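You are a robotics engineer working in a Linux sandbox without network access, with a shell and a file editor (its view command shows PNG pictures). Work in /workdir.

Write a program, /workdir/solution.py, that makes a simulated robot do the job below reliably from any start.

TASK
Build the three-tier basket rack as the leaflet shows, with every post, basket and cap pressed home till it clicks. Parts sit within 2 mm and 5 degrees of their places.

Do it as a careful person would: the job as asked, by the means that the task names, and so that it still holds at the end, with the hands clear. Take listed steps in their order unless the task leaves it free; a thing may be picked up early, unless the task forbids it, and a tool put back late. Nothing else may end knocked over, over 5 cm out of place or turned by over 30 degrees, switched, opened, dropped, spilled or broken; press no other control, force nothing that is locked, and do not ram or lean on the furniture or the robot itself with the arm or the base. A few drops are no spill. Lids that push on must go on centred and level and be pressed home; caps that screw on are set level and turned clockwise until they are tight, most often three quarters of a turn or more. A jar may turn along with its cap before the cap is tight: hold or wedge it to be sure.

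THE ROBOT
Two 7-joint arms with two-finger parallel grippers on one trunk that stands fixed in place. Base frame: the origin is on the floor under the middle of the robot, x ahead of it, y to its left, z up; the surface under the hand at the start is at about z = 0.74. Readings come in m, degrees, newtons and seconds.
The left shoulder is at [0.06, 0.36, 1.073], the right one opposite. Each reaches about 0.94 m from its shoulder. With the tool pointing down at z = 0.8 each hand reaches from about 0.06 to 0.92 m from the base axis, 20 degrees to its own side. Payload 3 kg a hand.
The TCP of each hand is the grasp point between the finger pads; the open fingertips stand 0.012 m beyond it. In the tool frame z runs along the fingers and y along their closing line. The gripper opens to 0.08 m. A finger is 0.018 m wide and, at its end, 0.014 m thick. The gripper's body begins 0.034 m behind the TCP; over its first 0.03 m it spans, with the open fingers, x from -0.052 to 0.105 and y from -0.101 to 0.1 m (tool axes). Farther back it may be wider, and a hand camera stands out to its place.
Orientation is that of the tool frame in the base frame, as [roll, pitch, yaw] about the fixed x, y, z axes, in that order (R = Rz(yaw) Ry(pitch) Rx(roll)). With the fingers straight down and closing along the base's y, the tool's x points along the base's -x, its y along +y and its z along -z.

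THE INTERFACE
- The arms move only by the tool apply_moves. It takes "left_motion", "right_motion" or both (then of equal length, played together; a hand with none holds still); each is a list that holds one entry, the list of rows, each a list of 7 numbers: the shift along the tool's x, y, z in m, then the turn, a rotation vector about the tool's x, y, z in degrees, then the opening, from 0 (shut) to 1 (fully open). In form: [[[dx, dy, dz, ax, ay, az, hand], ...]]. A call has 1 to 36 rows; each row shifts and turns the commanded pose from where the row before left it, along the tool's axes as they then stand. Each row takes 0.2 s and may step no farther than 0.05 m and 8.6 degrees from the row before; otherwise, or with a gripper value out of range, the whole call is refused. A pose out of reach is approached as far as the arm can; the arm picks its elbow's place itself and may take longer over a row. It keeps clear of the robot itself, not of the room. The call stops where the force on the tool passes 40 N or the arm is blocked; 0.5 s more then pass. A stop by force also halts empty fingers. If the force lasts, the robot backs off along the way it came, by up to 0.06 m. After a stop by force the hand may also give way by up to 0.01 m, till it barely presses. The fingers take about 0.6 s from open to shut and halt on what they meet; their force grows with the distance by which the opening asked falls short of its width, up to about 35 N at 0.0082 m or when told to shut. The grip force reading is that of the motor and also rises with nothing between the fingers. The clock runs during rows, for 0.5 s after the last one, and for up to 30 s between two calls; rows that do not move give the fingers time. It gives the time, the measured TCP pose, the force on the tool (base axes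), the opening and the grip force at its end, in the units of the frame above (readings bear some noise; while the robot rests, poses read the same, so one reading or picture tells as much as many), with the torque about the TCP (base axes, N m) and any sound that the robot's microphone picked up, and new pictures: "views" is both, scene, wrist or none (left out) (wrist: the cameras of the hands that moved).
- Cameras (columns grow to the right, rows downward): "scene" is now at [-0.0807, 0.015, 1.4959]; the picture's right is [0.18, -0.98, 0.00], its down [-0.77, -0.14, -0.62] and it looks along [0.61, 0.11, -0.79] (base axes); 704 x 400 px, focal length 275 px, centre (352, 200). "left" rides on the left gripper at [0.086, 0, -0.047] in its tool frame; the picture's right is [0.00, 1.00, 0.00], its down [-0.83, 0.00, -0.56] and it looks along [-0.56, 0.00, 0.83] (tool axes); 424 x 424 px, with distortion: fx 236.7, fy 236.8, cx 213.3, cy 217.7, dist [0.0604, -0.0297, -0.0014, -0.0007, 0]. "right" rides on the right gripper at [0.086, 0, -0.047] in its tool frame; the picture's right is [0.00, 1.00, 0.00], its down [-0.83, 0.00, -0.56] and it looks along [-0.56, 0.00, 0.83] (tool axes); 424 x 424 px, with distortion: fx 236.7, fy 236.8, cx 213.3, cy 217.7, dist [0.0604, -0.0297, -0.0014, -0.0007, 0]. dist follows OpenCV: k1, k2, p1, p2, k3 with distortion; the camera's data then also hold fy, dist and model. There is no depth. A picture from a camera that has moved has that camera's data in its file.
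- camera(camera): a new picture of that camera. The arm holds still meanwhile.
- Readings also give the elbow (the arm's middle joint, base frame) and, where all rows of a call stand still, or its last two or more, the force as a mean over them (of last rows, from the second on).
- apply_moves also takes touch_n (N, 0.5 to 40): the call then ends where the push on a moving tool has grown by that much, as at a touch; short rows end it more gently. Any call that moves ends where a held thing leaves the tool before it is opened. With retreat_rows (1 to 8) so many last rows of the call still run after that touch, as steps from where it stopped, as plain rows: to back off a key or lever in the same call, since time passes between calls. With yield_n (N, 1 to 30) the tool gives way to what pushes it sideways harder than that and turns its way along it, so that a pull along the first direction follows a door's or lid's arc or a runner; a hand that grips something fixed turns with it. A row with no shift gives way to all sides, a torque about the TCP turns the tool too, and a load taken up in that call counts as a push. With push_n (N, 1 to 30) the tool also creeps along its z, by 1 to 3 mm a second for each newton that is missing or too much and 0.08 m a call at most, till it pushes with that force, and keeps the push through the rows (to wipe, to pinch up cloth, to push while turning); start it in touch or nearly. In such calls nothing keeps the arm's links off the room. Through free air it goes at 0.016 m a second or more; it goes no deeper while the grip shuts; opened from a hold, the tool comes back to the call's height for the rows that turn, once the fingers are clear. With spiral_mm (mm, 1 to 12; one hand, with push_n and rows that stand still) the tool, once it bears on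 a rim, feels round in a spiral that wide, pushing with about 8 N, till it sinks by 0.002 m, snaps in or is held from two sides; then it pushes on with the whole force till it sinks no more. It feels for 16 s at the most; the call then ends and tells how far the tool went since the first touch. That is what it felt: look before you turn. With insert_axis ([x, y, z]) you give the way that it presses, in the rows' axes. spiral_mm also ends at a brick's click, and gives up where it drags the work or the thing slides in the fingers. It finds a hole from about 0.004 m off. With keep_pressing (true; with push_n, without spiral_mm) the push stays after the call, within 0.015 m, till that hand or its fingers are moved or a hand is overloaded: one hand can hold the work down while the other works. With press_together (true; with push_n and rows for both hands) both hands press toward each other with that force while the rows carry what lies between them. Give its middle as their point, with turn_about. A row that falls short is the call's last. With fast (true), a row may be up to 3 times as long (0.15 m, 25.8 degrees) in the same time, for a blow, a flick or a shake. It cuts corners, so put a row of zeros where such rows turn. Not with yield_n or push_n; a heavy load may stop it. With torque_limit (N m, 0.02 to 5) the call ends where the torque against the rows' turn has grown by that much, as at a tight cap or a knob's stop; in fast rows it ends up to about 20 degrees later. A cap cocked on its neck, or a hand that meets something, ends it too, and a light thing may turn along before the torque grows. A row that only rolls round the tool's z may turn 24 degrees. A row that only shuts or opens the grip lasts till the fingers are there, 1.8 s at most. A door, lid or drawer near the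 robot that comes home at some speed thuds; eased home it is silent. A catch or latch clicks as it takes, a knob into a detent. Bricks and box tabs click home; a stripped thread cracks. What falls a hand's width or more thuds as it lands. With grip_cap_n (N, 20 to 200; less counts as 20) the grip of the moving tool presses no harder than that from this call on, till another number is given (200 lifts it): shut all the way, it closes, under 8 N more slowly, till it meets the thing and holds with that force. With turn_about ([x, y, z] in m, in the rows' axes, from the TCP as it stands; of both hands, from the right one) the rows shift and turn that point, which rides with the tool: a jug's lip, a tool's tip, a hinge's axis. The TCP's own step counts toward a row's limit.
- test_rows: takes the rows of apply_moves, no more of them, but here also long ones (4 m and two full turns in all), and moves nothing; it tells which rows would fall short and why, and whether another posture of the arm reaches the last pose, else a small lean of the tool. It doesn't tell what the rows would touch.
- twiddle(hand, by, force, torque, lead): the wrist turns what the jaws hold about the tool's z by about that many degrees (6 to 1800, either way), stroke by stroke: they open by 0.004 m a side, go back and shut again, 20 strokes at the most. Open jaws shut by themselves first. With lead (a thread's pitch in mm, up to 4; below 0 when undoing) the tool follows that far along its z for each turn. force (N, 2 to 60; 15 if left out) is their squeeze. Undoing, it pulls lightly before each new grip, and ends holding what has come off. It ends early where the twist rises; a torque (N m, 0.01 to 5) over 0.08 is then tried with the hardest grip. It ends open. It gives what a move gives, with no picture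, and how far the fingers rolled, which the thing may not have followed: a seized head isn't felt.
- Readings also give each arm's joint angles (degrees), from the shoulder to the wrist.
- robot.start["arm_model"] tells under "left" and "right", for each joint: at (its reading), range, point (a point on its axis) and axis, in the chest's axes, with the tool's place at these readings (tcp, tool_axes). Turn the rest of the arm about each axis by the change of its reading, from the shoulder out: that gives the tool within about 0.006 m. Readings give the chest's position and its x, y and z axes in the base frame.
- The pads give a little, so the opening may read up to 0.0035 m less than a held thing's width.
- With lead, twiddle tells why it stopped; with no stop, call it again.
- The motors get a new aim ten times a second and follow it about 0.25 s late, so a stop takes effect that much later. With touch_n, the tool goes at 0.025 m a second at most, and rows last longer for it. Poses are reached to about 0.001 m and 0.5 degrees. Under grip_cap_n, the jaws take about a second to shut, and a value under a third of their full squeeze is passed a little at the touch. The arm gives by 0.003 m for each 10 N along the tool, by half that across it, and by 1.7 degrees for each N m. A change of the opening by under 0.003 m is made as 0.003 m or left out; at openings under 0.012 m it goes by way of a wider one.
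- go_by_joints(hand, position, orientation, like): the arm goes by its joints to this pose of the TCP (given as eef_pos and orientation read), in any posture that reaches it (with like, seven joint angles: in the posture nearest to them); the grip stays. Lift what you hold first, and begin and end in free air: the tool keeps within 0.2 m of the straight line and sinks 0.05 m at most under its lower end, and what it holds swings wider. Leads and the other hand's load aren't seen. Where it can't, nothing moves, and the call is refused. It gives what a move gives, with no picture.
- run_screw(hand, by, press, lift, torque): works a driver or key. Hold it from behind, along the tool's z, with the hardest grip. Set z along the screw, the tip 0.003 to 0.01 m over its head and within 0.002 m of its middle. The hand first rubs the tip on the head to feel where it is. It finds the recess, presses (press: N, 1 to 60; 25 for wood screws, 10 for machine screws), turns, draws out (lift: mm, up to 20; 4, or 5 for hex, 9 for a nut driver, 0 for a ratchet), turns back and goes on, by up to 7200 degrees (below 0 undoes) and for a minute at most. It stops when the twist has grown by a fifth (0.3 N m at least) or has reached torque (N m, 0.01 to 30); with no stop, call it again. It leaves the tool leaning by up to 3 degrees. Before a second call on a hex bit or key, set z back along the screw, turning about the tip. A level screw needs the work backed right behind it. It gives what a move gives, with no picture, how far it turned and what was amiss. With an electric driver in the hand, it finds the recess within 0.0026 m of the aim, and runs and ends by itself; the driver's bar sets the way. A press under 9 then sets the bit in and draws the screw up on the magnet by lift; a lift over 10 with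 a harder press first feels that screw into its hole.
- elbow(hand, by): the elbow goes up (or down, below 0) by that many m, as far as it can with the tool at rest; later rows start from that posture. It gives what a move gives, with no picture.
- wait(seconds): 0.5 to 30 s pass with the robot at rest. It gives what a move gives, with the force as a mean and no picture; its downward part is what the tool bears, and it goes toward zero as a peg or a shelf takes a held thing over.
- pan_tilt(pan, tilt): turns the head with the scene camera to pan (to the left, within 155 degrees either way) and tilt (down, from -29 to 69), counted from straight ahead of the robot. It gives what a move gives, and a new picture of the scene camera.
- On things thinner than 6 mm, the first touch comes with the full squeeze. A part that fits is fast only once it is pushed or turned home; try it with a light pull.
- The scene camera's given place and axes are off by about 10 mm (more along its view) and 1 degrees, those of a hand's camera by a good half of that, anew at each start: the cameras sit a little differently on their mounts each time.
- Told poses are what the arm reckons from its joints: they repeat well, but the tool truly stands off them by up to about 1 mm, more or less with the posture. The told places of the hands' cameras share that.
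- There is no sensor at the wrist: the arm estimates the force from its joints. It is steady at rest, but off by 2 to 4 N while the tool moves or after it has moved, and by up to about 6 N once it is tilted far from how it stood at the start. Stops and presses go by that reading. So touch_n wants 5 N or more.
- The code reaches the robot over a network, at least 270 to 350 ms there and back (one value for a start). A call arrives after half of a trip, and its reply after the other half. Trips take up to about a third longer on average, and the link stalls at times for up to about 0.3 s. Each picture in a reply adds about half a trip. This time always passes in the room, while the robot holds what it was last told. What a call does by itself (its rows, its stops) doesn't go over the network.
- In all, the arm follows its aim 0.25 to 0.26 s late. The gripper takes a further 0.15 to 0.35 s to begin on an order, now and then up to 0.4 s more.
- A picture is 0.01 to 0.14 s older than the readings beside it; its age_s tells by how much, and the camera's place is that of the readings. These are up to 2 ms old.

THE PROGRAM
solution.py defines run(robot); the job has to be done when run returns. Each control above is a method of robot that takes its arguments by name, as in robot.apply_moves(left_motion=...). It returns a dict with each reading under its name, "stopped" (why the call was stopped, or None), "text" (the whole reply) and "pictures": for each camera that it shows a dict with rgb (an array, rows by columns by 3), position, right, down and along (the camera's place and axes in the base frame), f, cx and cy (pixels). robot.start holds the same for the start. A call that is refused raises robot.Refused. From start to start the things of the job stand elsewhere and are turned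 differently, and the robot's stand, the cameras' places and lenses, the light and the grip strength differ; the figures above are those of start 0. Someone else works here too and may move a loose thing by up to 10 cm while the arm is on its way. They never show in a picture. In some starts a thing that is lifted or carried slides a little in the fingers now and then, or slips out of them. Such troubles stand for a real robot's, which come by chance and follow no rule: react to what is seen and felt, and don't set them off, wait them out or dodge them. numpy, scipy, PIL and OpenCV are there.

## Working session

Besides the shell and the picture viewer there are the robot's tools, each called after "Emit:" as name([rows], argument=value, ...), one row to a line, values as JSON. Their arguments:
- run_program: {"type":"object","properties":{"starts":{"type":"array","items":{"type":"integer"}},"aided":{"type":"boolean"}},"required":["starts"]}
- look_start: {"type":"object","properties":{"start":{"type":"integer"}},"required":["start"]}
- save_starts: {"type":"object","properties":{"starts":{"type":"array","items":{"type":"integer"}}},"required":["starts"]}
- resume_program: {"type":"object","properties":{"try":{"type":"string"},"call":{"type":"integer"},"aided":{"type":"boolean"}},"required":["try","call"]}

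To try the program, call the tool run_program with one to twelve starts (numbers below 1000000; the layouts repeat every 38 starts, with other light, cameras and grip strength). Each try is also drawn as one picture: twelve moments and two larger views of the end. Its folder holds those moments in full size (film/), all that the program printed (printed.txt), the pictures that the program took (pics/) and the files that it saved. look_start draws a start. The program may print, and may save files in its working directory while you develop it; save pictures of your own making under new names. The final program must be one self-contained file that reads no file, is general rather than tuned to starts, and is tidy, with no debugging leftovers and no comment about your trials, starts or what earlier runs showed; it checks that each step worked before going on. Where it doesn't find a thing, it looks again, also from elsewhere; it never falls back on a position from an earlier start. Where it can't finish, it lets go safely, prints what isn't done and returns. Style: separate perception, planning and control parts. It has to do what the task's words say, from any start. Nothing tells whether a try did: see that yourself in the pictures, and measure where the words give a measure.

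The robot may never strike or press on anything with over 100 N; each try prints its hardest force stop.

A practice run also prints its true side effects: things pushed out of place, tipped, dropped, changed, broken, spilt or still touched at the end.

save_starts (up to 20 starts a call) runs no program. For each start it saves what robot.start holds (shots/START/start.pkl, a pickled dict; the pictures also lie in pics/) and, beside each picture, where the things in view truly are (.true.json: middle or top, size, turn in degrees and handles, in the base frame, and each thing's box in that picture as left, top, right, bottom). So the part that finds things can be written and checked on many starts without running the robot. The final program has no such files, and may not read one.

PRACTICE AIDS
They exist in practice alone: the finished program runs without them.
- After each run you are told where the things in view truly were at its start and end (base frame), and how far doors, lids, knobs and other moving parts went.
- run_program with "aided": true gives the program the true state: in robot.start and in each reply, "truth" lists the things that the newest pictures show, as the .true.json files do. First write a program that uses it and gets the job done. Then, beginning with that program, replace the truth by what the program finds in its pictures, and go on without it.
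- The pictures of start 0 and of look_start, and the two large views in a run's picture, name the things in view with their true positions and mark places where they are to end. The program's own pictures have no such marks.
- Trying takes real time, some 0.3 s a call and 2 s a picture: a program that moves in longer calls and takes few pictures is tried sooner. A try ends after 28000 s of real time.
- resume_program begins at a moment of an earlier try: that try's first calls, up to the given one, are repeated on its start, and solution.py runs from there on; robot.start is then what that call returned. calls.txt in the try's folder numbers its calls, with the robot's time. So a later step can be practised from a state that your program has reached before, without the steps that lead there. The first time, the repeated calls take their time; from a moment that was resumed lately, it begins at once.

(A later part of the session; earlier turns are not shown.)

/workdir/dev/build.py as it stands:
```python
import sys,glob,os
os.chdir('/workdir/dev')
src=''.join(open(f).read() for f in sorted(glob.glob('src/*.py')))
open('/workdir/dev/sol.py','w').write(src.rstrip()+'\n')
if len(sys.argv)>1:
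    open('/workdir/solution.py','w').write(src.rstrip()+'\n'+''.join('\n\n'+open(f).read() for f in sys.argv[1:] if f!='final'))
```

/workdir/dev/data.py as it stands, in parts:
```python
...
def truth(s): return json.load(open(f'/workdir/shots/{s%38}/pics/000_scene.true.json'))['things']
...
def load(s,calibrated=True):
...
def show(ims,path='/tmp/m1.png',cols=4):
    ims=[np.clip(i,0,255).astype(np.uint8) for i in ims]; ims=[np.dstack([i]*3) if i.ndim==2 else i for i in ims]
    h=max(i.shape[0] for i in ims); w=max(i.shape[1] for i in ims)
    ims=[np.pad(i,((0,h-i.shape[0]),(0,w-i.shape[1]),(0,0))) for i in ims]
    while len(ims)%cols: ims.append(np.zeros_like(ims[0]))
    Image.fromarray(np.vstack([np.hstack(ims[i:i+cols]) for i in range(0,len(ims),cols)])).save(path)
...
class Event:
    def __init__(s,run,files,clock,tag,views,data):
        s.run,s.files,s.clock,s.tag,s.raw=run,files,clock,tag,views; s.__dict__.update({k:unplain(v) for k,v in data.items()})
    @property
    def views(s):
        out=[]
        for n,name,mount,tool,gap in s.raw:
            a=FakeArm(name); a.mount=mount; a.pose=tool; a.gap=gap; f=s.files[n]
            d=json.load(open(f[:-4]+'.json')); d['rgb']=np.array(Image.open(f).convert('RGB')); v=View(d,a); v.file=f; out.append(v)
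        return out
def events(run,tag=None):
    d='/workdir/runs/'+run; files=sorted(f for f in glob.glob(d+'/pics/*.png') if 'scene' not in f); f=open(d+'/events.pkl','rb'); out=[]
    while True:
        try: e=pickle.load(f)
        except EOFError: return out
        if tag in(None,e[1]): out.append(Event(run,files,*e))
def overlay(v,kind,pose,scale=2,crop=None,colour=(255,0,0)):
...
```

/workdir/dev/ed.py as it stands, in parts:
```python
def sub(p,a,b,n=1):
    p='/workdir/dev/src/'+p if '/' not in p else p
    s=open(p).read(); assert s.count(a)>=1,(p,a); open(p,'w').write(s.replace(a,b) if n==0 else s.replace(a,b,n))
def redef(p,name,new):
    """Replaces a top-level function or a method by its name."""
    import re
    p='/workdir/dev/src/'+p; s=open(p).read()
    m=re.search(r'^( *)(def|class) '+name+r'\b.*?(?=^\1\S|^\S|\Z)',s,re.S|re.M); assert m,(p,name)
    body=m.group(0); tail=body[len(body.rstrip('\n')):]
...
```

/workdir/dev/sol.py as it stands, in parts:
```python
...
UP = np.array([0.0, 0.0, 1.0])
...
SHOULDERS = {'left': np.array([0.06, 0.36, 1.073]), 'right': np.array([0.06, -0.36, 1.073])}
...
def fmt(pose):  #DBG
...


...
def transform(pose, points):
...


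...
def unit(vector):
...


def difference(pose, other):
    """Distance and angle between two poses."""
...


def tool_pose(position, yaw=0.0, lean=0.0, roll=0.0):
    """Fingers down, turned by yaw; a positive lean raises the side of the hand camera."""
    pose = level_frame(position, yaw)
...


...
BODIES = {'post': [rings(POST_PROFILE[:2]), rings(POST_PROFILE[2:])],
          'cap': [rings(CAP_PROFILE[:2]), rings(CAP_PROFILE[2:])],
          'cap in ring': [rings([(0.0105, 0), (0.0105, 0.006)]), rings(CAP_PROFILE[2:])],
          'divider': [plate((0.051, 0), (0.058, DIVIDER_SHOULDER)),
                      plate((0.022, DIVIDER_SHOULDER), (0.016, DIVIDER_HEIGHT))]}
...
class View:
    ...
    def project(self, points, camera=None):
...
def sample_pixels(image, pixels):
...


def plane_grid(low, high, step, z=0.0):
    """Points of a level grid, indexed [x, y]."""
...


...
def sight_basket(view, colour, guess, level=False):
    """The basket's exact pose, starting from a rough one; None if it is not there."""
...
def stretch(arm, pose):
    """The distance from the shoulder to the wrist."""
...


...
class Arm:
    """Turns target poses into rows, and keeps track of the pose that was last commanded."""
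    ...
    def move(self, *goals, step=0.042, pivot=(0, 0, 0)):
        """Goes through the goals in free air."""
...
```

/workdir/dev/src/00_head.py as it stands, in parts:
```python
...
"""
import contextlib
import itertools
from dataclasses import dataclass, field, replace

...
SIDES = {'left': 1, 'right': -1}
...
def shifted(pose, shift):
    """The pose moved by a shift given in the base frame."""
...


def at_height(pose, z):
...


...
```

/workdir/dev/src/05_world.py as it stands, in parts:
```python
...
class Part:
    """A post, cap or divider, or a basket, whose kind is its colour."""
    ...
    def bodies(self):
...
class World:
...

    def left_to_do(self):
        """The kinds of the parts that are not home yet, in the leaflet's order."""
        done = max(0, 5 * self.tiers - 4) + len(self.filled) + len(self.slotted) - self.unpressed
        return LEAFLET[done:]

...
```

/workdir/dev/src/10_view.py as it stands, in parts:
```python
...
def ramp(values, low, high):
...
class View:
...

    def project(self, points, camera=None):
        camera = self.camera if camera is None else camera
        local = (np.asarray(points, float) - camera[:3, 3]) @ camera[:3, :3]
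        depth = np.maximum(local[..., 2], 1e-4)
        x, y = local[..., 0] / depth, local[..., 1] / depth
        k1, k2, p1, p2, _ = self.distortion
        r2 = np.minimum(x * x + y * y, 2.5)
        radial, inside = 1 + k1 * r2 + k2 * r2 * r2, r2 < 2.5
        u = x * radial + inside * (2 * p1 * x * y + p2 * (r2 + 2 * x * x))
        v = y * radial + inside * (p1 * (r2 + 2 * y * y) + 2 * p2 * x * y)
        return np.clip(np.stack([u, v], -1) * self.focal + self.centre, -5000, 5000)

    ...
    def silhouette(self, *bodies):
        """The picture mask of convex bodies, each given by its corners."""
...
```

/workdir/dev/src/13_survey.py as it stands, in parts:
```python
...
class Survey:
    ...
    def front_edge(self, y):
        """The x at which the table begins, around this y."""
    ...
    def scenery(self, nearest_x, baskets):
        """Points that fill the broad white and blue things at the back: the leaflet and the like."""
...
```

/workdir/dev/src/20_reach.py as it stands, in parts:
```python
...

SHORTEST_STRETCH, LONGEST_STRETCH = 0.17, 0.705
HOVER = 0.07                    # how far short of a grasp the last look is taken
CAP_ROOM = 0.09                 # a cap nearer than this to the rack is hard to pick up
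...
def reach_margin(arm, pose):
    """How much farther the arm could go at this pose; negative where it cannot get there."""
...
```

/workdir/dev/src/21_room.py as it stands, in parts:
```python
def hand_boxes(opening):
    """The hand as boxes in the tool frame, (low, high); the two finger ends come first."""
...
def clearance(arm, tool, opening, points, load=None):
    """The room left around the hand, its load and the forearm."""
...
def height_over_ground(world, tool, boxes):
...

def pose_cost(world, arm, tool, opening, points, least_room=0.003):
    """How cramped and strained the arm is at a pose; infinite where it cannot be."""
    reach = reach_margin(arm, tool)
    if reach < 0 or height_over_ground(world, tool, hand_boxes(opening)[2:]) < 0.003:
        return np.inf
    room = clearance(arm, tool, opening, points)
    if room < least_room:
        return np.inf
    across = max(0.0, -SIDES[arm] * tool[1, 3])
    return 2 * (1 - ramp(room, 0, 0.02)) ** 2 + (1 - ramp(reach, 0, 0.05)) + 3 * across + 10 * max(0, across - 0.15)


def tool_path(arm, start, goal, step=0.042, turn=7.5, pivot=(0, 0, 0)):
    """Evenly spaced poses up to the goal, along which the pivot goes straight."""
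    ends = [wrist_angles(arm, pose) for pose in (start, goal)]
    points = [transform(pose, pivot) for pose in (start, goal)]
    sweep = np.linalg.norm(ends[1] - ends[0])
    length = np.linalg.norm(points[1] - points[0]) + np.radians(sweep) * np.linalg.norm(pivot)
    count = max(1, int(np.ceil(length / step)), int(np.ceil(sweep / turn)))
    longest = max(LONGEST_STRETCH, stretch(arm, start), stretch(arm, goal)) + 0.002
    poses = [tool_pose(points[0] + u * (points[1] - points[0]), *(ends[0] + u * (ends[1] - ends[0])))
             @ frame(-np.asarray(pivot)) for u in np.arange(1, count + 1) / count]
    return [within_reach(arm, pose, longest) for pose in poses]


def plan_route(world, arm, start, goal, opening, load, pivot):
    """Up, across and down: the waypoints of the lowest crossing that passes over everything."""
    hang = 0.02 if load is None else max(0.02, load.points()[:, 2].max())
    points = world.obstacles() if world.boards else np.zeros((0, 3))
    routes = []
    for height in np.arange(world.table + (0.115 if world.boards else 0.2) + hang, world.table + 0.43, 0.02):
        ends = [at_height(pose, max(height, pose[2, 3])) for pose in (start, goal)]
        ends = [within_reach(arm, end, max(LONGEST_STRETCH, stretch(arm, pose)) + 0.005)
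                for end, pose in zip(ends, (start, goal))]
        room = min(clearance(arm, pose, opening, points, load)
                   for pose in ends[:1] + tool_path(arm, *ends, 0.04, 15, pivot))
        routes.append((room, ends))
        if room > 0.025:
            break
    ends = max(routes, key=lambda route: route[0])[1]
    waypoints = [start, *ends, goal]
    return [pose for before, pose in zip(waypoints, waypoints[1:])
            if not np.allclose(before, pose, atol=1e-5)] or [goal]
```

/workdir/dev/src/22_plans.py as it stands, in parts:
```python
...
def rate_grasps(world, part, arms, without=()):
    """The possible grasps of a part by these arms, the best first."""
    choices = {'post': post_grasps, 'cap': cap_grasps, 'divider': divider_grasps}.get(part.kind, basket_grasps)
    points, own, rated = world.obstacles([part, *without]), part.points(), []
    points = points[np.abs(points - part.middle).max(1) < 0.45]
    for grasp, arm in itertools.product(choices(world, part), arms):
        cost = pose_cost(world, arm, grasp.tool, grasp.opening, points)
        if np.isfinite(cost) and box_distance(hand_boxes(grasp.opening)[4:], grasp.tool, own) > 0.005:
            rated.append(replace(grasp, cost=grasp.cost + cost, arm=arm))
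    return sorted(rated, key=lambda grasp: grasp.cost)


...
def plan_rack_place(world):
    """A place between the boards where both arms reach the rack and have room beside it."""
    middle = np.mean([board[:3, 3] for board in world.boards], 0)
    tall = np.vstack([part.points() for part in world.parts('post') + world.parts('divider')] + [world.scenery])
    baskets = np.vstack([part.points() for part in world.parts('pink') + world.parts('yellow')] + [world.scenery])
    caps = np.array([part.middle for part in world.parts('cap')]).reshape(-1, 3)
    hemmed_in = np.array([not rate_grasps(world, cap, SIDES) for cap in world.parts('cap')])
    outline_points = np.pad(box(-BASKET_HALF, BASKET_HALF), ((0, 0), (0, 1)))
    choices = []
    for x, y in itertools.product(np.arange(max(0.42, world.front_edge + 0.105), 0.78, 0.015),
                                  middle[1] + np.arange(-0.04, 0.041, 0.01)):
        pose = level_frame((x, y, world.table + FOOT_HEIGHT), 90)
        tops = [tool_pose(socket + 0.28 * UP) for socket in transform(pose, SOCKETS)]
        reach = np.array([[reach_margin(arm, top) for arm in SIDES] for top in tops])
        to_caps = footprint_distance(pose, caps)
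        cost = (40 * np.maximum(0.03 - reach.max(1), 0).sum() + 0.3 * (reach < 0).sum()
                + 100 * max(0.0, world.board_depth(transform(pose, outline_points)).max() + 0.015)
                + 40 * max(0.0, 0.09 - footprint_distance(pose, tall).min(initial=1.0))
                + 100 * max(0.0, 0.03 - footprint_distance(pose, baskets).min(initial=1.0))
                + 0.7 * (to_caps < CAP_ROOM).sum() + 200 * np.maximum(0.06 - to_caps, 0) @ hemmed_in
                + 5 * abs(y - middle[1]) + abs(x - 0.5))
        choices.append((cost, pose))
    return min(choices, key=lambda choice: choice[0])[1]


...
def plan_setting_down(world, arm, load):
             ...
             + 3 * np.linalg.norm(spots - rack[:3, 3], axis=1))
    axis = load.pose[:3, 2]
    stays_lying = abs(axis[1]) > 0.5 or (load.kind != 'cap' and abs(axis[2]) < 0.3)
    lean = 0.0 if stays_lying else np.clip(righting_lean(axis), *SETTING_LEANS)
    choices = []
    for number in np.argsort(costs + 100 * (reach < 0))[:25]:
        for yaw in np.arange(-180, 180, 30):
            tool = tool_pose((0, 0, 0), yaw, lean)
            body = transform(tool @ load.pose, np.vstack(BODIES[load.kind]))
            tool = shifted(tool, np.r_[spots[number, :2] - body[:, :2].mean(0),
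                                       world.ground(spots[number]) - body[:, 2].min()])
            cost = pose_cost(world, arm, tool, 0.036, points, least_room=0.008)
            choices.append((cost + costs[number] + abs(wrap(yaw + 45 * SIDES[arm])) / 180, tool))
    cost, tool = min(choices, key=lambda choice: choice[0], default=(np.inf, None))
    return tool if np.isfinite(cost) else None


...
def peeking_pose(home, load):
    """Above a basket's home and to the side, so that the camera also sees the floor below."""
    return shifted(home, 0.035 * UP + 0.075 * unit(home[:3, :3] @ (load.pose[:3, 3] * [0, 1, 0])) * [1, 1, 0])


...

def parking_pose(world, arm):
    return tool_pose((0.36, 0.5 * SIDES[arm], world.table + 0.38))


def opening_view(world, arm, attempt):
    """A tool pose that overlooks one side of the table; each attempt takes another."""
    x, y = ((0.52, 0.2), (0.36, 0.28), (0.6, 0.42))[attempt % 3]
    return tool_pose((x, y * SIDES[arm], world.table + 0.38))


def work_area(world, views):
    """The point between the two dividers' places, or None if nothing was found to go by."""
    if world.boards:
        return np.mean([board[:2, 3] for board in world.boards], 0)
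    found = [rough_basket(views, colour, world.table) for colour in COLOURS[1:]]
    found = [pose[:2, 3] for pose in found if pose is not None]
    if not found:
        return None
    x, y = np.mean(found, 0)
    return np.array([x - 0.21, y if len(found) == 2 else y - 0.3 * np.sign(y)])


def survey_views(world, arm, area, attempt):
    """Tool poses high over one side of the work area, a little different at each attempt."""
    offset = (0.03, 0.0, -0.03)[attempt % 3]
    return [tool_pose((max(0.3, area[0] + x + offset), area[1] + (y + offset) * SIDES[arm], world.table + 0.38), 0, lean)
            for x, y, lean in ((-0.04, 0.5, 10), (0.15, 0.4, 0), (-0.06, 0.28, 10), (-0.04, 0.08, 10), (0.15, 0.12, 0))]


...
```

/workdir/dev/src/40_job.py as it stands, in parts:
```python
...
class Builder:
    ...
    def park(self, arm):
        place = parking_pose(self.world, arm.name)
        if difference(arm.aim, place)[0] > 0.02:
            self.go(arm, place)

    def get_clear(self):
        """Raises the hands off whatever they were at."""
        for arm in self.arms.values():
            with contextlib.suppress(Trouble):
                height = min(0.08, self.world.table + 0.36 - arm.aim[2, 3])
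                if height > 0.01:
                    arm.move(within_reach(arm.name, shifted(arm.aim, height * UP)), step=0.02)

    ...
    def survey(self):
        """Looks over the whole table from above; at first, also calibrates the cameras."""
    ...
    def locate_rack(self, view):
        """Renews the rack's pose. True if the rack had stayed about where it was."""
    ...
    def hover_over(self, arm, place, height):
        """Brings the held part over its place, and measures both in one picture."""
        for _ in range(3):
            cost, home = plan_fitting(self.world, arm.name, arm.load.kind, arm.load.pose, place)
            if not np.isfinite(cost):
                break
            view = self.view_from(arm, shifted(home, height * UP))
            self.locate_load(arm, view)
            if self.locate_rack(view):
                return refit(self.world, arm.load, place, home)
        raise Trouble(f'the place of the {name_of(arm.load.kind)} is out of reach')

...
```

View /tmp/m1.png

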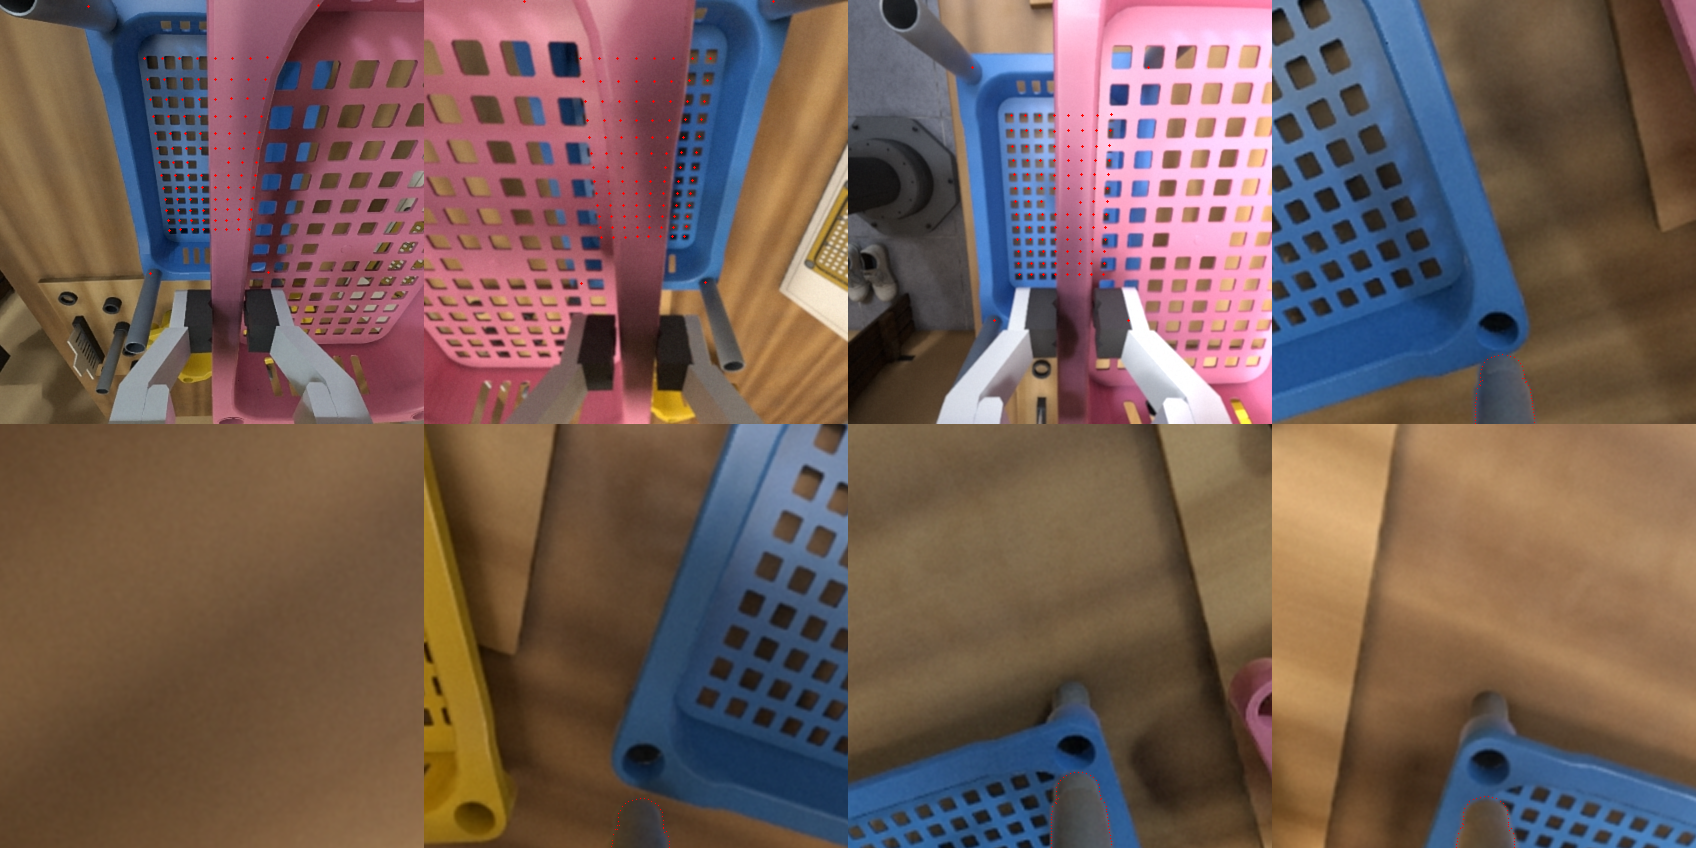

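View /workdir/runs/020_start0/film.png

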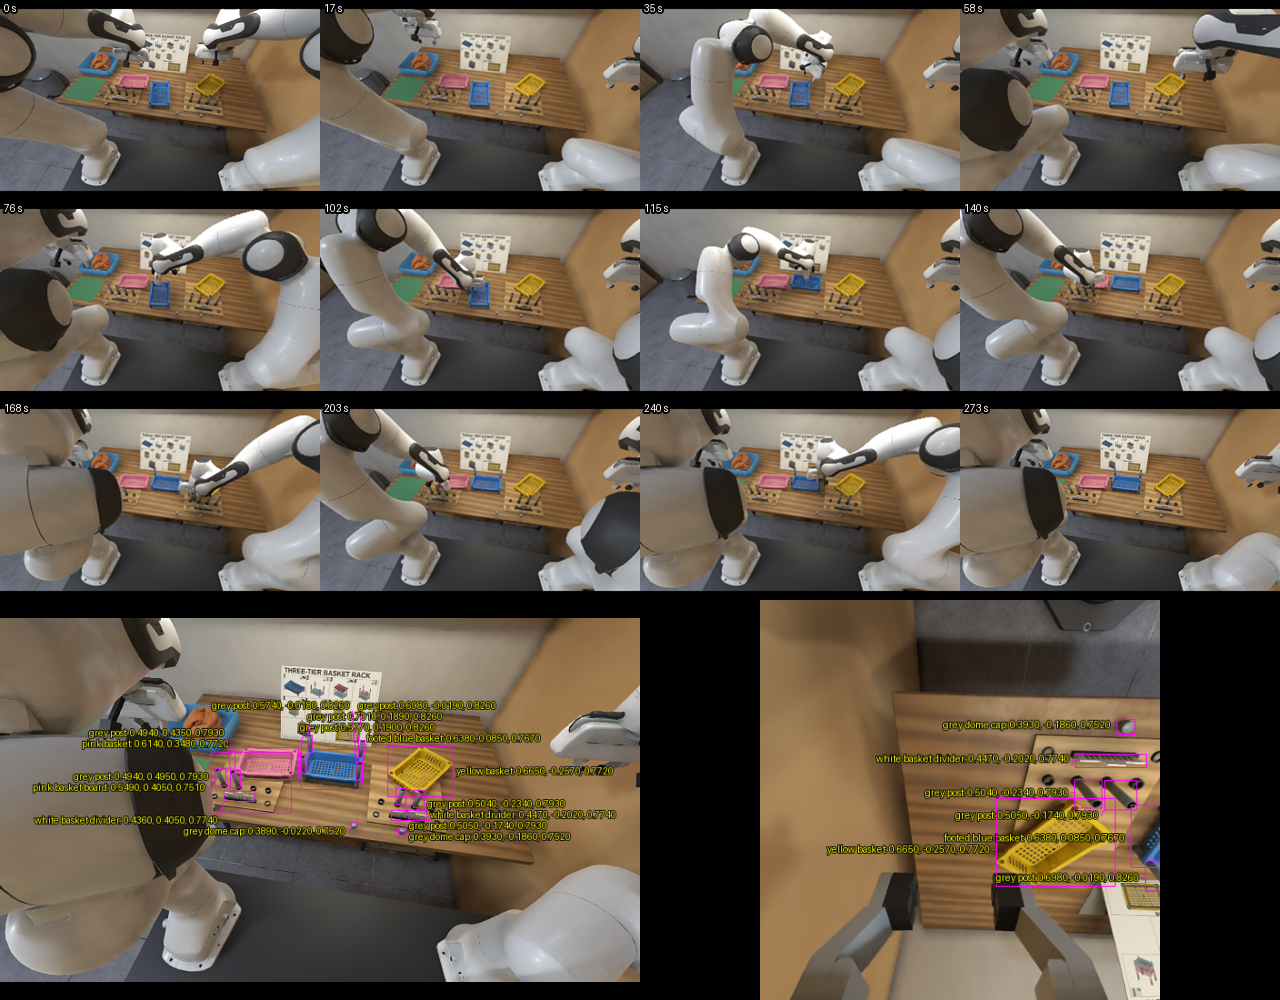

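```bash
cd /workdir/dev; cat > /tmp/d.py <<'EOF'
from data import *
ims=[]
for r in ('020_start0','020_start1','020_start23'):
    vs=events(r,'survey')[0].views; g=plane_grid((0.1,-1.0),(1.2,0.9),.004,.74); acc=0; W=1e-6
    for v in vs:
        px=v.project(g); w=(sample_pixels(v.clear,px)>.99)*unit(v.position-g)[...,2]**8; acc=acc+sample_pixels(v.rgb,px)*w[...,None]; W=W+w
    im=np.ascontiguousarray((acc/W[...,None])[::-1,::-1].astype(np.uint8))
    for y in (-.6,-.7,-.8): cv2.line(im,(int((.9-y)/.004),0),(int((.9-y)/.004),15),(255,0,0))
    ims.append(im)
show(ims,cols=3)
st=pickle.load(open('/workdir/shots/0/start.pkl','rb')); print(json.dumps(st['arm_model']['right'])[:1500])
EOF
./py /tmp/d.py
```

```text
{"at": [12.0, 7.89, 5.86, 116.37, -0.98, 55.76, 18.38], "range": [[-164.0, 164.0], [-99.0, 99.0], [-164.0, 164.0], [6.0, 174.0], [-164.0, 164.0], [-33.0, 179.0], [-209.0, 119.0]], "point": [[0.06, -0.36, 0.0], [0.06, -0.36, 0.0], [0.1024, -0.351, 0.313], [0.1802, -0.3258, 0.3018], [0.526, -0.2125, 0.1541], [0.526, -0.2125, 0.1541], [0.6096, -0.1848, 0.0471]], "axis": [[0.0, 0.0, 1.0], [-0.208, 0.9781, 0.0], [0.1342, 0.0285, 0.9905], [-0.3059, 0.952, 0.014], [0.7849, 0.2605, -0.5623], [-0.315, 0.9491, -0.0001], [0.0005, 0.0001, -1.0]], "slides": [false, false, false, false, false, false, false], "tcp": [0.6096, -0.1848, -0.0529], "tool_axes": [[-1.0, 0.0002, -0.0005], [0.0002, 1.0, 0.0001], [0.0005, 0.0001, -1.0]]}
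```

View /tmp/m1.png

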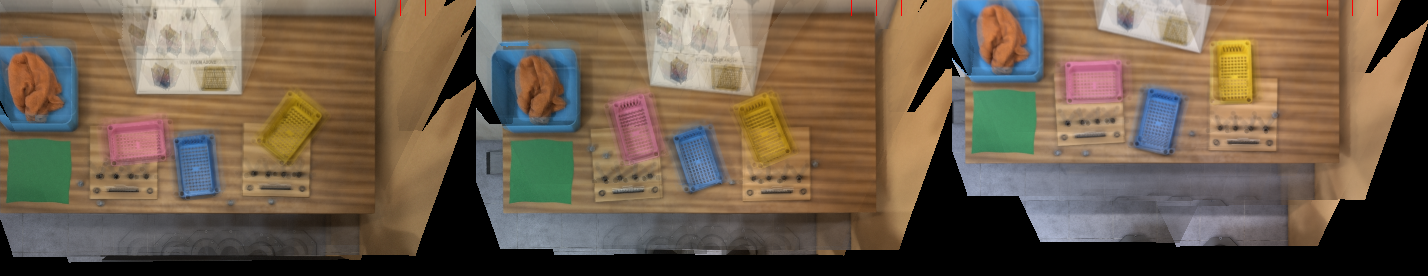

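```bash
cd /workdir/dev; cat > /tmp/tail.py <<'EOF'
def run(robot):
    R=Arm(robot,'right'); L=Arm(robot,'left'); last={}
    orig=Arm.read
    def read(s,rep): orig(s,rep); last[s.name]=rep
    Arm.read=read
    def show(a,tag):
        r=last[a.name]; e=np.array(r[a.name+'_elbow']); w=transform(a.pose,(0,0,-.107-.1))-SHOULDERS[a.name]; n=unit(np.cross(UP,w))
        print(tag,round(r['clock']),np.round(r[a.name+'_joint angles']).astype(int).tolist(),np.round(e,2).tolist(),'side %.2f'%((e-SHOULDERS[a.name])@n))
    def go(a,p,yaw,lean=0):
        try: a.move(tool_pose(p,yaw,lean))
        except Trouble as t: print(t)
        show(a,f'{a.name[0]} {p} {yaw} {lean}')
    def up(a):
        a.read(robot.elbow(hand=a.name,by=0.2)); show(a,'  elbow up'); print('   ',difference(a.aim,a.pose))
    go(L,(.45,.4,1.12),0)
    for p,y in [((.5,-.25,.95),0),((.5,-.25,.95),-45),((.6,-.05,.95),20),((.36,-.36,1.12),0),((.5,-.25,.95),-45),((.6,-.05,.95),20),((.36,-.36,1.12),0)]: go(R,p,y)
    up(R)
    for p,y in [((.55,0,.95),-40),((.55,0,.95),90),((.55,0,.95),165),((.48,-.36,1.12),45)]: go(R,p,y)
    up(R)
    for p,y in [((.5,-.25,.95),45),((.6,-.05,.95),45),((.48,-.36,1.12),45),((.3,-.25,.85),45),((.3,-.25,.85),-45),((.8,-.25,.9),-45)]: go(R,p,y)
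    up(R)
    go(R,(.5,-.36,1.12),45)
    go(L,(.5,.02,1.15),90,90); up(L); go(L,(.45,.4,1.12),0); up(L)
    go(R,(.5,-.02,1.15),-90,90); up(R); go(R,(.5,-.36,1.12),0); up(R)
EOF
python3 build.py /tmp/tail.py
```

```text
(no output)
```

Emit:
run_program(starts=[1])

```text
start 1: the program ran to its end; ended at 83 s after 30 calls; force stops 0; side effects: none; picture: runs/021_start1/film.png
truly, at the start (base frame, m): footed blue basket middle [0.552, 0.014, 0.767], turned -162.0 degrees; white basket divider middle [0.432, 0.295, 0.774], turned -87.0 degrees; white basket divider middle [0.43, -0.301, 0.774], turned -89.0 degrees; pink basket middle [0.662, 0.264, 0.772], turned -165.0 degrees; yellow basket middle [0.661, -0.255, 0.772], turned -158.0 degrees; grey post middle [0.484, 0.388, 0.793], turned 93.0 degrees; grey post middle [0.488, 0.328, 0.793], turned 93.0 degrees; grey post middle [0.492, 0.269, 0.793], turned 93.0 degrees; grey post middle [0.495, 0.209, 0.793], turned 93.0 degrees; grey post middle [0.486, -0.211, 0.793], turned 91.0 degrees; grey post middle [0.487, -0.271, 0.793], turned 91.0 degrees; grey post middle [0.488, -0.331, 0.793], turned 91.0 degrees; grey post middle [0.489, -0.391, 0.793], turned 91.0 degrees; grey dome cap middle [0.573, 0.379, 0.761], turned 91.0 degrees; grey dome cap middle [0.6, 0.436, 0.761], turned 152.0 degrees; grey dome cap middle [0.47, -0.125, 0.752], turned -91.0 degrees
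truly, at the end (base frame, m): footed blue basket middle [0.552, 0.014, 0.767], turned -162.0 degrees; white basket divider middle [0.432, 0.295, 0.774], turned -87.0 degrees; white basket divider middle [0.43, -0.301, 0.774], turned -89.0 degrees; pink basket middle [0.662, 0.264, 0.772], turned -165.0 degrees; yellow basket middle [0.661, -0.255, 0.772], turned -158.0 degrees; grey post middle [0.484, 0.388, 0.793], turned 93.0 degrees; grey post middle [0.488, 0.328, 0.793], turned 93.0 degrees; grey post middle [0.492, 0.269, 0.793], turned 93.0 degrees; grey post middle [0.495, 0.209, 0.793], turned 93.0 degrees; grey post middle [0.486, -0.211, 0.793], turned 91.0 degrees; grey post middle [0.487, -0.271, 0.793], turned 91.0 degrees; grey post middle [0.488, -0.331, 0.793], turned 91.0 degrees; grey post middle [0.489, -0.391, 0.793], turned 91.0 degrees; grey dome cap middle [0.573, 0.379, 0.761], turned 91.0 degrees; grey dome cap middle [0.6, 0.436, 0.761], turned 152.0 degrees; grey dome cap middle [0.47, -0.125, 0.752], turned -91.0 degrees
1.34] side 0.05
  elbow up 22 [-11, -49, 9, 153, 7, 76, -7] [-0.12, -0.31, 1.34] side 0.05
    (np.float64(0.0008366600265340233), np.float64(0.28284264067556253))
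r (0.55, 0, 0.95) -40 0 25 [-3, 24, 42, 112, -20, 52, 90] [0.25, -0.31, 1.34] side -0.07
r (0.55, 0, 0.95) 90 0 30 [-21, 37, 64, 110, -39, 58, -28] [0.29, -0.37, 1.3] side -0.14
r (0.55, 0, 0.95) 165 0 33 [-27, 48, 74, 110, -51, 66, -97] [0.32, -0.4, 1.27] side -0.19
r (0.48, -0.36, 1.12) 45 0 37 [-116, 44, 128, 134, -34, 78, -16] [0.04, -0.55, 1.34] side -0.19
  elbow up 39 [-144, 29, 149, 136, -15, 70, -32] [0.01, -0.45, 1.38] side -0.09
    (np.float64(0.00031622776601687334), np.float64(0.29988352056497863))
r (0.5, -0.25, 0.95) 45 0 41 [-121, 7, 135, 144, -8, 41, -25] [0.12, -0.38, 1.39] side -0.03
r (0.6, -0.05, 0.95) 45 0 44 [-116, -25, 143, 109, 19, 52, -27] [0.19, -0.21, 1.33] side 0.07
r (0.48, -0.36, 1.12) 45 0 47 [-128, 35, 136, 135, -25, 73, -23] [0.02, -0.5, 1.37] side -0.14
the right arm fell short of its goal
r (0.3, -0.25, 0.85) 45 0 49 [-116, 37, 120, 174, -54, 41, 11] [0.05, -0.53, 1.35] side -0.16
the right arm fell short of its goal
r (0.3, -0.25, 0.85) -45 0 50 [-116, 37, 120, 174, -53, 40, 12] [0.05, -0.53, 1.35] side -0.16
r (0.8, -0.25, 0.9) -45 0 54 [-16, 53, 37, 73, -32, 64, 68] [0.35, -0.4, 1.21] side -0.08
  elbow up 55 [-5, 48, 19, 73, -16, 61, 61] [0.35, -0.36, 1.23] side -0.04
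    (np.float64(0.0004898979485567176), np.float64(0.14142134726242428))
r (0.5, -0.36, 1.12) 45 0 59 [-26, -22, 23, 133, 9, 68, -53] [0.03, -0.31, 1.39] side 0.05
l (0.5, 0.02, 1.15) 90 90 64 [10, -6, 9, 136, 104, 76, 48] [0.11, 0.34, 1.39] side -0.01
  elbow up 65 [10, -6, 9, 136, 103, 76, 48] [0.11, 0.34, 1.39] side -0.01
    (np.float64(0.0007549834435270525), np.float64(0.10000000000000599))
l (0.45, 0.4, 1.12) 0 0 69 [0, -30, -5, 141, -3, 69, -4] [-0.03, 0.37, 1.39] side 0.02
  elbow up 70 [0, -30, -5, 141, -3, 69, -4] [-0.03, 0.37, 1.39] side 0.02
    (np.float64(0.0003741657386774716), np.float64(0.22360677504512527))
r (0.5, -0.02, 1.15) -90 90 76 [-21, -7, 39, 136, 105, 79, 48] [0.1, -0.32, 1.4] side 0.03
  elbow up 77 [-21, -7, 39, 136, 105, 79, 48] [0.1, -0.32, 1.4] side 0.03
    (np.float64(0.0007681145747867816), np.float64(0.22360677504515622))
r (0.5, -0.36, 1.12) 0 0 81 [-31, -24, 28, 133, 12, 68, -9] [0.03, -0.3, 1.39] side 0.06
  elbow up 83 [-15, -22, 14, 133, 5, 68, -4] [0.02, -0.33, 1.4] side 0.03
    (np.float64(0.0004123105625618283), np.float64(0.41256419636746716))
```

```bash
cd /workdir/dev; python3 - <<'EOF'
s=open('/tmp/tail.py').read()
s=s[:s.index("    go(L,(.45,.4,1.12),0)\n    for p,y")]
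s=s.replace("except Trouble as t: print(t)","except Trouble as t: pass").replace("show(a,f'{a.name[0]} {p} {yaw} {lean}')","show(a,f'{a.name[0]} {p} {yaw} st %.3f off %.1f'%(stretch(a.name,tool_pose(p,yaw,lean)),1e3*difference(a.pose,tool_pose(p,yaw,lean))[0]))")
s=s.replace("; print('   ',difference(a.aim,a.pose))","")
s+='''    go(R,(.45,-.36,1.12),0)
    for yaw in (-90,0,90):
        go(L,(.36,.36,1.0),yaw); up(L)
        for x in (.35,.32,.29): go(L,(x,.36,.78),yaw)
        go(L,(.29,.36,1.0),yaw)
    go(L,(.45,.36,1.0),0)
    t=robot.go_by_joints(hand='left',position=[.45,.36,1.0],orientation=[180,0,180],like=[0,-20,0,140,0,60,0]); L.read(t); show(L,'joints')
    t=robot.go_by_joints(hand='left',position=[.65,.05,1.0],orientation=[180,0,30],like=[-28,20,0,110,0,50,110]); L.read(t); show(L,'joints'); print(fmt(L.pose))
    t=robot.go_by_joints(hand='left',position=[.45,.36,1.0],orientation=[180,0,180],like=[0,-20,0,140,0,60,0]); L.read(t); show(L,'joints')
'''
open('/tmp/tail.py','w').write(s)
EOF
python3 build.py /tmp/tail.py; python3 -W ignore - <<'EOF'
from data import *
for s in range(38):
    o=[]
    for t in truth(s):
        if 'basket' in t['name'] and 'divider' not in t['name']: continue
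        c=np.array(t['centre']); c[2]={'d':.795,'p':.825,'c':c[2]+.012}[t['name'].split()[-1][0]]; st=stretch('left' if c[1]>0.03 else 'right',tool_pose(c))
        if st<.225: o.append((t['name'].split()[-1],t['centre'][:2],round(float(st),3)))
    if o: print(s,o)
EOF
```

```text
4 [('divider', [0.332, 0.255], 0.216), ('divider', [0.332, -0.355], 0.197)]
11 [('cap', [0.306, 0.252], 0.208)]
16 [('cap', [0.338, 0.361], 0.216)]
```

Emit:
run_program(starts=[23])

```text
start 23: the program ran to its end; ended at 46 s after 23 calls; force stops 0; side effects: none; picture: runs/022_start23/film.png
truly, at the start (base frame, m): footed blue basket middle [0.705, 0.075, 0.767], turned -13.0 degrees; white basket divider middle [0.655, 0.347, 0.774], turned -87.0 degrees; white basket divider middle [0.63, -0.262, 0.774], turned -91.0 degrees; pink basket middle [0.855, 0.332, 0.772], turned 92.0 degrees; yellow basket middle [0.89, -0.23, 0.772], turned 2.0 degrees; grey post middle [0.708, 0.439, 0.793], turned 93.0 degrees; grey post middle [0.711, 0.38, 0.793], turned 93.0 degrees; grey post middle [0.715, 0.32, 0.793], turned 93.0 degrees; grey post middle [0.718, 0.26, 0.793], turned 93.0 degrees; grey post middle [0.689, -0.173, 0.793], turned 89.0 degrees; grey post middle [0.688, -0.233, 0.793], turned 89.0 degrees; grey post middle [0.687, -0.293, 0.793], turned 89.0 degrees; grey post middle [0.686, -0.353, 0.793], turned 89.0 degrees; grey dome cap middle [0.589, 0.478, 0.752], turned 130.0 degrees; grey dome cap middle [0.587, 0.364, 0.752], turned 161.0 degrees; grey dome cap middle [0.666, -0.06, 0.752], turned 41.0 degrees
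truly, at the end (base frame, m): footed blue basket middle [0.705, 0.075, 0.767], turned -13.0 degrees; white basket divider middle [0.655, 0.347, 0.774], turned -87.0 degrees; white basket divider middle [0.63, -0.262, 0.774], turned -91.0 degrees; pink basket middle [0.855, 0.332, 0.772], turned 92.0 degrees; yellow basket middle [0.89, -0.23, 0.772], turned 2.0 degrees; grey post middle [0.708, 0.439, 0.793], turned 93.0 degrees; grey post middle [0.711, 0.38, 0.793], turned 93.0 degrees; grey post middle [0.715, 0.32, 0.793], turned 93.0 degrees; grey post middle [0.718, 0.26, 0.793], turned 93.0 degrees; grey post middle [0.689, -0.173, 0.793], turned 89.0 degrees; grey post middle [0.688, -0.233, 0.793], turned 89.0 degrees; grey post middle [0.687, -0.293, 0.793], turned 89.0 degrees; grey post middle [0.686, -0.353, 0.793], turned 89.0 degrees; grey dome cap middle [0.589, 0.478, 0.752], turned 130.0 degrees; grey dome cap middle [0.587, 0.364, 0.752], turned 161.0 degrees; grey dome cap middle [0.666, -0.06, 0.752], turned 41.0 degrees
r (0.45, -0.36, 1.12) 0 st 0.395 off 0.5 2 [1, -30, -1, 141, 0, 69, 0] [-0.03, -0.36, 1.39] side -0.00
l (0.36, 0.36, 1.0) -90 st 0.251 off 0.8 6 [12, -42, -14, 167, -11, 55, -82] [-0.09, 0.41, 1.36] side 0.05
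  elbow up 7 [12, -42, -14, 167, -11, 55, -81] [-0.09, 0.41, 1.36] side 0.05
l (0.35, 0.36, 0.78) -90 st 0.220 off 0.3 11 [-86, -38, 112, 164, 91, 35, -150] [0.12, 0.14, 1.3] side -0.23
l (0.32, 0.36, 0.78) -90 st 0.192 off 0.8 12 [-82, -36, 111, 168, 95, 33, -152] [0.11, 0.14, 1.31] side -0.22
l (0.29, 0.36, 0.78) -90 st 0.166 off 0.6 13 [-77, -34, 111, 172, 99, 32, -153] [0.09, 0.15, 1.32] side -0.21
l (0.29, 0.36, 1.0) -90 st 0.195 off 207.8 14 [-75, -24, 105, 174, 92, 24, -150] [0.1, 0.19, 1.35] side -0.17
l (0.36, 0.36, 1.0) 0 st 0.251 off 217.8 15 [-74, -24, 104, 174, 91, 24, -149] [0.1, 0.2, 1.35] side -0.16
  elbow up 17 [-77, -21, 105, 174, 89, 20, -149] [0.11, 0.21, 1.36] side -0.15
l (0.35, 0.36, 0.78) 0 st 0.220 off 0.5 20 [-91, -32, 115, 164, 88, 29, -59] [0.14, 0.16, 1.32] side -0.20
l (0.32, 0.36, 0.78) 0 st 0.192 off 0.7 21 [-87, -30, 114, 168, 92, 26, -62] [0.12, 0.17, 1.33] side -0.19
l (0.29, 0.36, 0.78) 0 st 0.166 off 1.0 23 [-82, -27, 114, 172, 97, 24, -64] [0.11, 0.18, 1.34] side -0.18
l (0.29, 0.36, 1.0) 0 st 0.195 off 207.7 24 [-78, -20, 107, 174, 89, 19, -59] [0.11, 0.21, 1.36] side -0.15
l (0.36, 0.36, 1.0) 90 st 0.251 off 218.2 25 [-76, -22, 106, 174, 90, 21, -59] [0.1, 0.2, 1.36] side -0.16
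  elbow up 26 [-78, -20, 107, 174, 89, 19, -58] [0.11, 0.21, 1.36] side -0.15
l (0.35, 0.36, 0.78) 90 st 0.220 off 1.0 30 [-92, -32, 115, 164, 88, 29, 30] [0.14, 0.16, 1.32] side -0.20
l (0.32, 0.36, 0.78) 90 st 0.192 off 0.9 31 [-88, -29, 115, 168, 92, 26, 27] [0.13, 0.18, 1.33] side -0.18
l (0.29, 0.36, 0.78) 90 st 0.166 off 0.6 32 [-84, -26, 114, 172, 97, 24, 24] [0.12, 0.19, 1.34] side -0.18
l (0.29, 0.36, 1.0) 90 st 0.195 off 208.8 33 [-79, -20, 108, 174, 90, 19, 30] [0.11, 0.22, 1.36] side -0.14
l (0.45, 0.36, 1.0) 0 st 0.330 off 258.5 34 [-73, -26, 103, 174, 90, 25, 30] [0.09, 0.19, 1.35] side -0.17
joints 38 [-13, -22, 13, 153, 6, 49, -5] [0.02, 0.33, 1.4] side -0.03
joints 42 [-29, 74, 94, 91, -74, 93, -87] [0.37, 0.43, 1.16] side 0.21
(650.4 50.0 1000.2 | 179.9 0.1 29.8)
joints 46 [-13, -23, 13, 153, 7, 49, -5] [0.02, 0.33, 1.4] side -0.03
```

```bash
cd /workdir/dev; python3 - <<'EOF'
from ed import *
# --- reach
sub('20_reach.py',"SHORTEST_STRETCH, LONGEST_STRETCH = 0.17, 0.705\n","""SHORTEST_STRETCH, LONGEST_STRETCH = 0.185, 0.705
EASY_STRETCH = 0.23             # nearer to the shoulder than this, the elbow has to swing aside
WORK_WIDTH = 0.55               # the hands stay this near the middle between the boards
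""")
redef('20_reach.py','within_reach','''
def within_reach(arm, pose, *reached):
    """The pose, moved level toward or away from the shoulder as far as the arm demands.

    The arm is taken to manage whatever stretch it has at the poses in `reached`.
    """
    known = [stretch(arm, other) for other in reached]
    shortest, longest = min([EASY_STRETCH, *known]) - 0.002, max([LONGEST_STRETCH, *known]) + 0.002
    for _ in range(4):
        distance = stretch(arm, pose)
        excess = distance - np.clip(distance, shortest, longest)
        pose = shifted(pose, excess * unit((SHOULDERS[arm] - pose[:3, 3]) * [1, 1, 0]))
    return pose
''')
sub('21_room.py',"    longest = max(LONGEST_STRETCH, stretch(arm, start), stretch(arm, goal)) + 0.002\n","")
sub('21_room.py',"within_reach(arm, pose, longest) for","within_reach(arm, pose, start, goal) for")
sub('21_room.py',"""        ends = [at_height(pose, max(height, pose[2, 3])) for pose in (start, goal)]
        ends = [within_reach(arm, end, max(LONGEST_STRETCH, stretch(arm, pose)) + 0.005)
                for end, pose in zip(ends, (start, goal))]
""","""        ends = [within_reach(arm, at_height(pose, max(height, pose[2, 3])), pose) for pose in (start, goal)]
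""")
redef('21_room.py','pose_cost','''
def pose_cost(world, arm, tool, opening, points, least_room=0.003):
    """How cramped and strained the arm is at a pose; infinite where it cannot be."""
    reach = reach_margin(arm, tool)
    aside = transform(tool, [(0, 0, 0), (0, 0, -0.2)])[:, 1] - world.middle[1]
    if reach < 0 or np.abs(aside).max() > WORK_WIDTH \\
            or height_over_ground(world, tool, hand_boxes(opening)[2:]) < 0.003:
        return np.inf
    room = clearance(arm, tool, opening, points)
    if room < least_room:
        return np.inf
    across = max(0.0, -SIDES[arm] * aside[0])
    folded = stretch(arm, shifted(tool, 0.03 * UP)) < EASY_STRETCH
    return (2 * (1 - ramp(room, 0, 0.02)) ** 2 + 1 - ramp(reach, 0, 0.05) + 16 * folded
            + 3 * across + (np.inf if across > 0.23 else 10 * max(0.0, across - 0.15)))
''')
sub('05_world.py',"    def left_to_do(self):","""    @property
    def middle(self):
        \"\"\"The point midway between the places of the two dividers.\"\"\"
        return np.mean([board[:3, 3] for board in self.boards], 0)

    def left_to_do(self):""")
sub('22_plans.py',"    middle = np.mean([board[:3, 3] for board in world.boards], 0)\n","    middle = world.middle\n")
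sub('22_plans.py',"return np.mean([board[:2, 3] for board in world.boards], 0)","return world.middle[:2]")
sub('13_survey.py',"""        middle = np.mean([board[:3, 3] for board in world.boards], 0)
        world.front_edge = survey.front_edge(middle[1])
        world.scenery = survey.scenery(middle[0] + 0.25, loose)""","""        world.front_edge = survey.front_edge(world.middle[1])
        world.scenery = survey.scenery(world.middle[0] + 0.25, loose)""")
redef('22_plans.py','parking_pose','''
def parking_pose(world, arm):
    y = world.middle[1] + 0.46 * SIDES[arm] if world.boards else 0.4 * SIDES[arm]
    return tool_pose((0.42, y, world.table + 0.38))


def easy_joints(arm, pose):
    """Rough joint angles, with the elbow straight up, for a pose like the parking pose."""
    x, y = pose[:2, 3] - SHOULDERS[arm][:2]
    turn = SIDES[arm] * -np.degrees(np.arctan2(y, x)) * -SIDES[arm]
    return [turn, -35.0, 0.0, 144.0, 0.0, 70.0, SIDES[arm] * -turn]
''')
sub('22_plans.py',"0.035 * UP + 0.075 * unit","0.035 * UP + 0.125 * unit")
sub('22_plans.py',"((-0.04, 0.5, 10), (0.15, 0.4, 0)","((-0.04, 0.47, 10), (0.15, 0.4, 0)")
sub('22_plans.py',"body = transform(tool @ load.pose, np.vstack(BODIES[load.kind]))","body = transform(tool, np.vstack(load.bodies()))")
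# --- view masking
sub('10_view.py',"    def project(self, points, camera=None):",'''    def past(self, load):
        """This view without what a held part hides."""
        view = copy.copy(self)
        hidden = self.silhouette(*(transform(self.tool, body) for body in load.bodies()))
        view.clear = self.clear * (1 - cv2.dilate(hidden, np.ones((5, 5))))
        return view

    def project(self, points, camera=None):''')
sub('00_head.py','import contextlib\n','import contextlib\nimport copy\n')
sub('40_job.py',"if self.locate_rack(view):","if self.locate_rack(view.past(arm.load)):",0)
EOF
cat > /tmp/d.py <<'EOF'
from data import *
ims=[]
for r in ('020_start1','020_start11','020_start23'):
    E=events(r); k=[i for i,e in enumerate(E) if e.tag=='rack' and e.result is None][0]; e=E[k]; load=Part('pink',E[k-1].result)
    v=e.views[0].past(load); s=sight_basket(v,'blue',e.before,True); print(fmt(e.before),s and (len(s.holes),fmt(s.pose)))
    ims.append(overlay(v,'blue',s and s.pose,1)*(.5+.5*v.clear[...,None]))
show(ims,cols=3)
st=pickle.load(open('/workdir/shots/0/start.pkl','rb')); print(json.dumps({k:st['arm_model']['left'][k] for k in('at','range','axis')}))
EOF
./py /tmp/d.py
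```

```text
(628.0 0.9 751.7 | 0.0 0.0 90.2) (38, '(632.3 -2.1 749.8 | 0.0 0.0 89.6)')
(602.6 -4.7 750.0 | 0.0 0.0 89.2) None
(656.4 46.1 749.4 | 0.0 0.0 90.3) (34, '(655.1 43.8 749.2 | 0.0 0.0 90.6)')
{"at": [5.62, -14.75, 6.3, 139.42, 1.95, 55.24, 10.63], "range": [[-164.0, 164.0], [-99.0, 99.0], [-164.0, 164.0], [6.0, 174.0], [-164.0, 164.0], [-33.0, 179.0], [-209.0, 119.0]], "axis": [[0.0, 0.0, -1.0], [0.0979, 0.9952, 0.0], [0.2534, -0.0249, -0.967], [0.203, 0.9788, 0.028], [-0.8077, 0.1513, 0.5698], [0.1841, 0.9829, 0.0], [-0.0004, 0.0001, 1.0]]}
```

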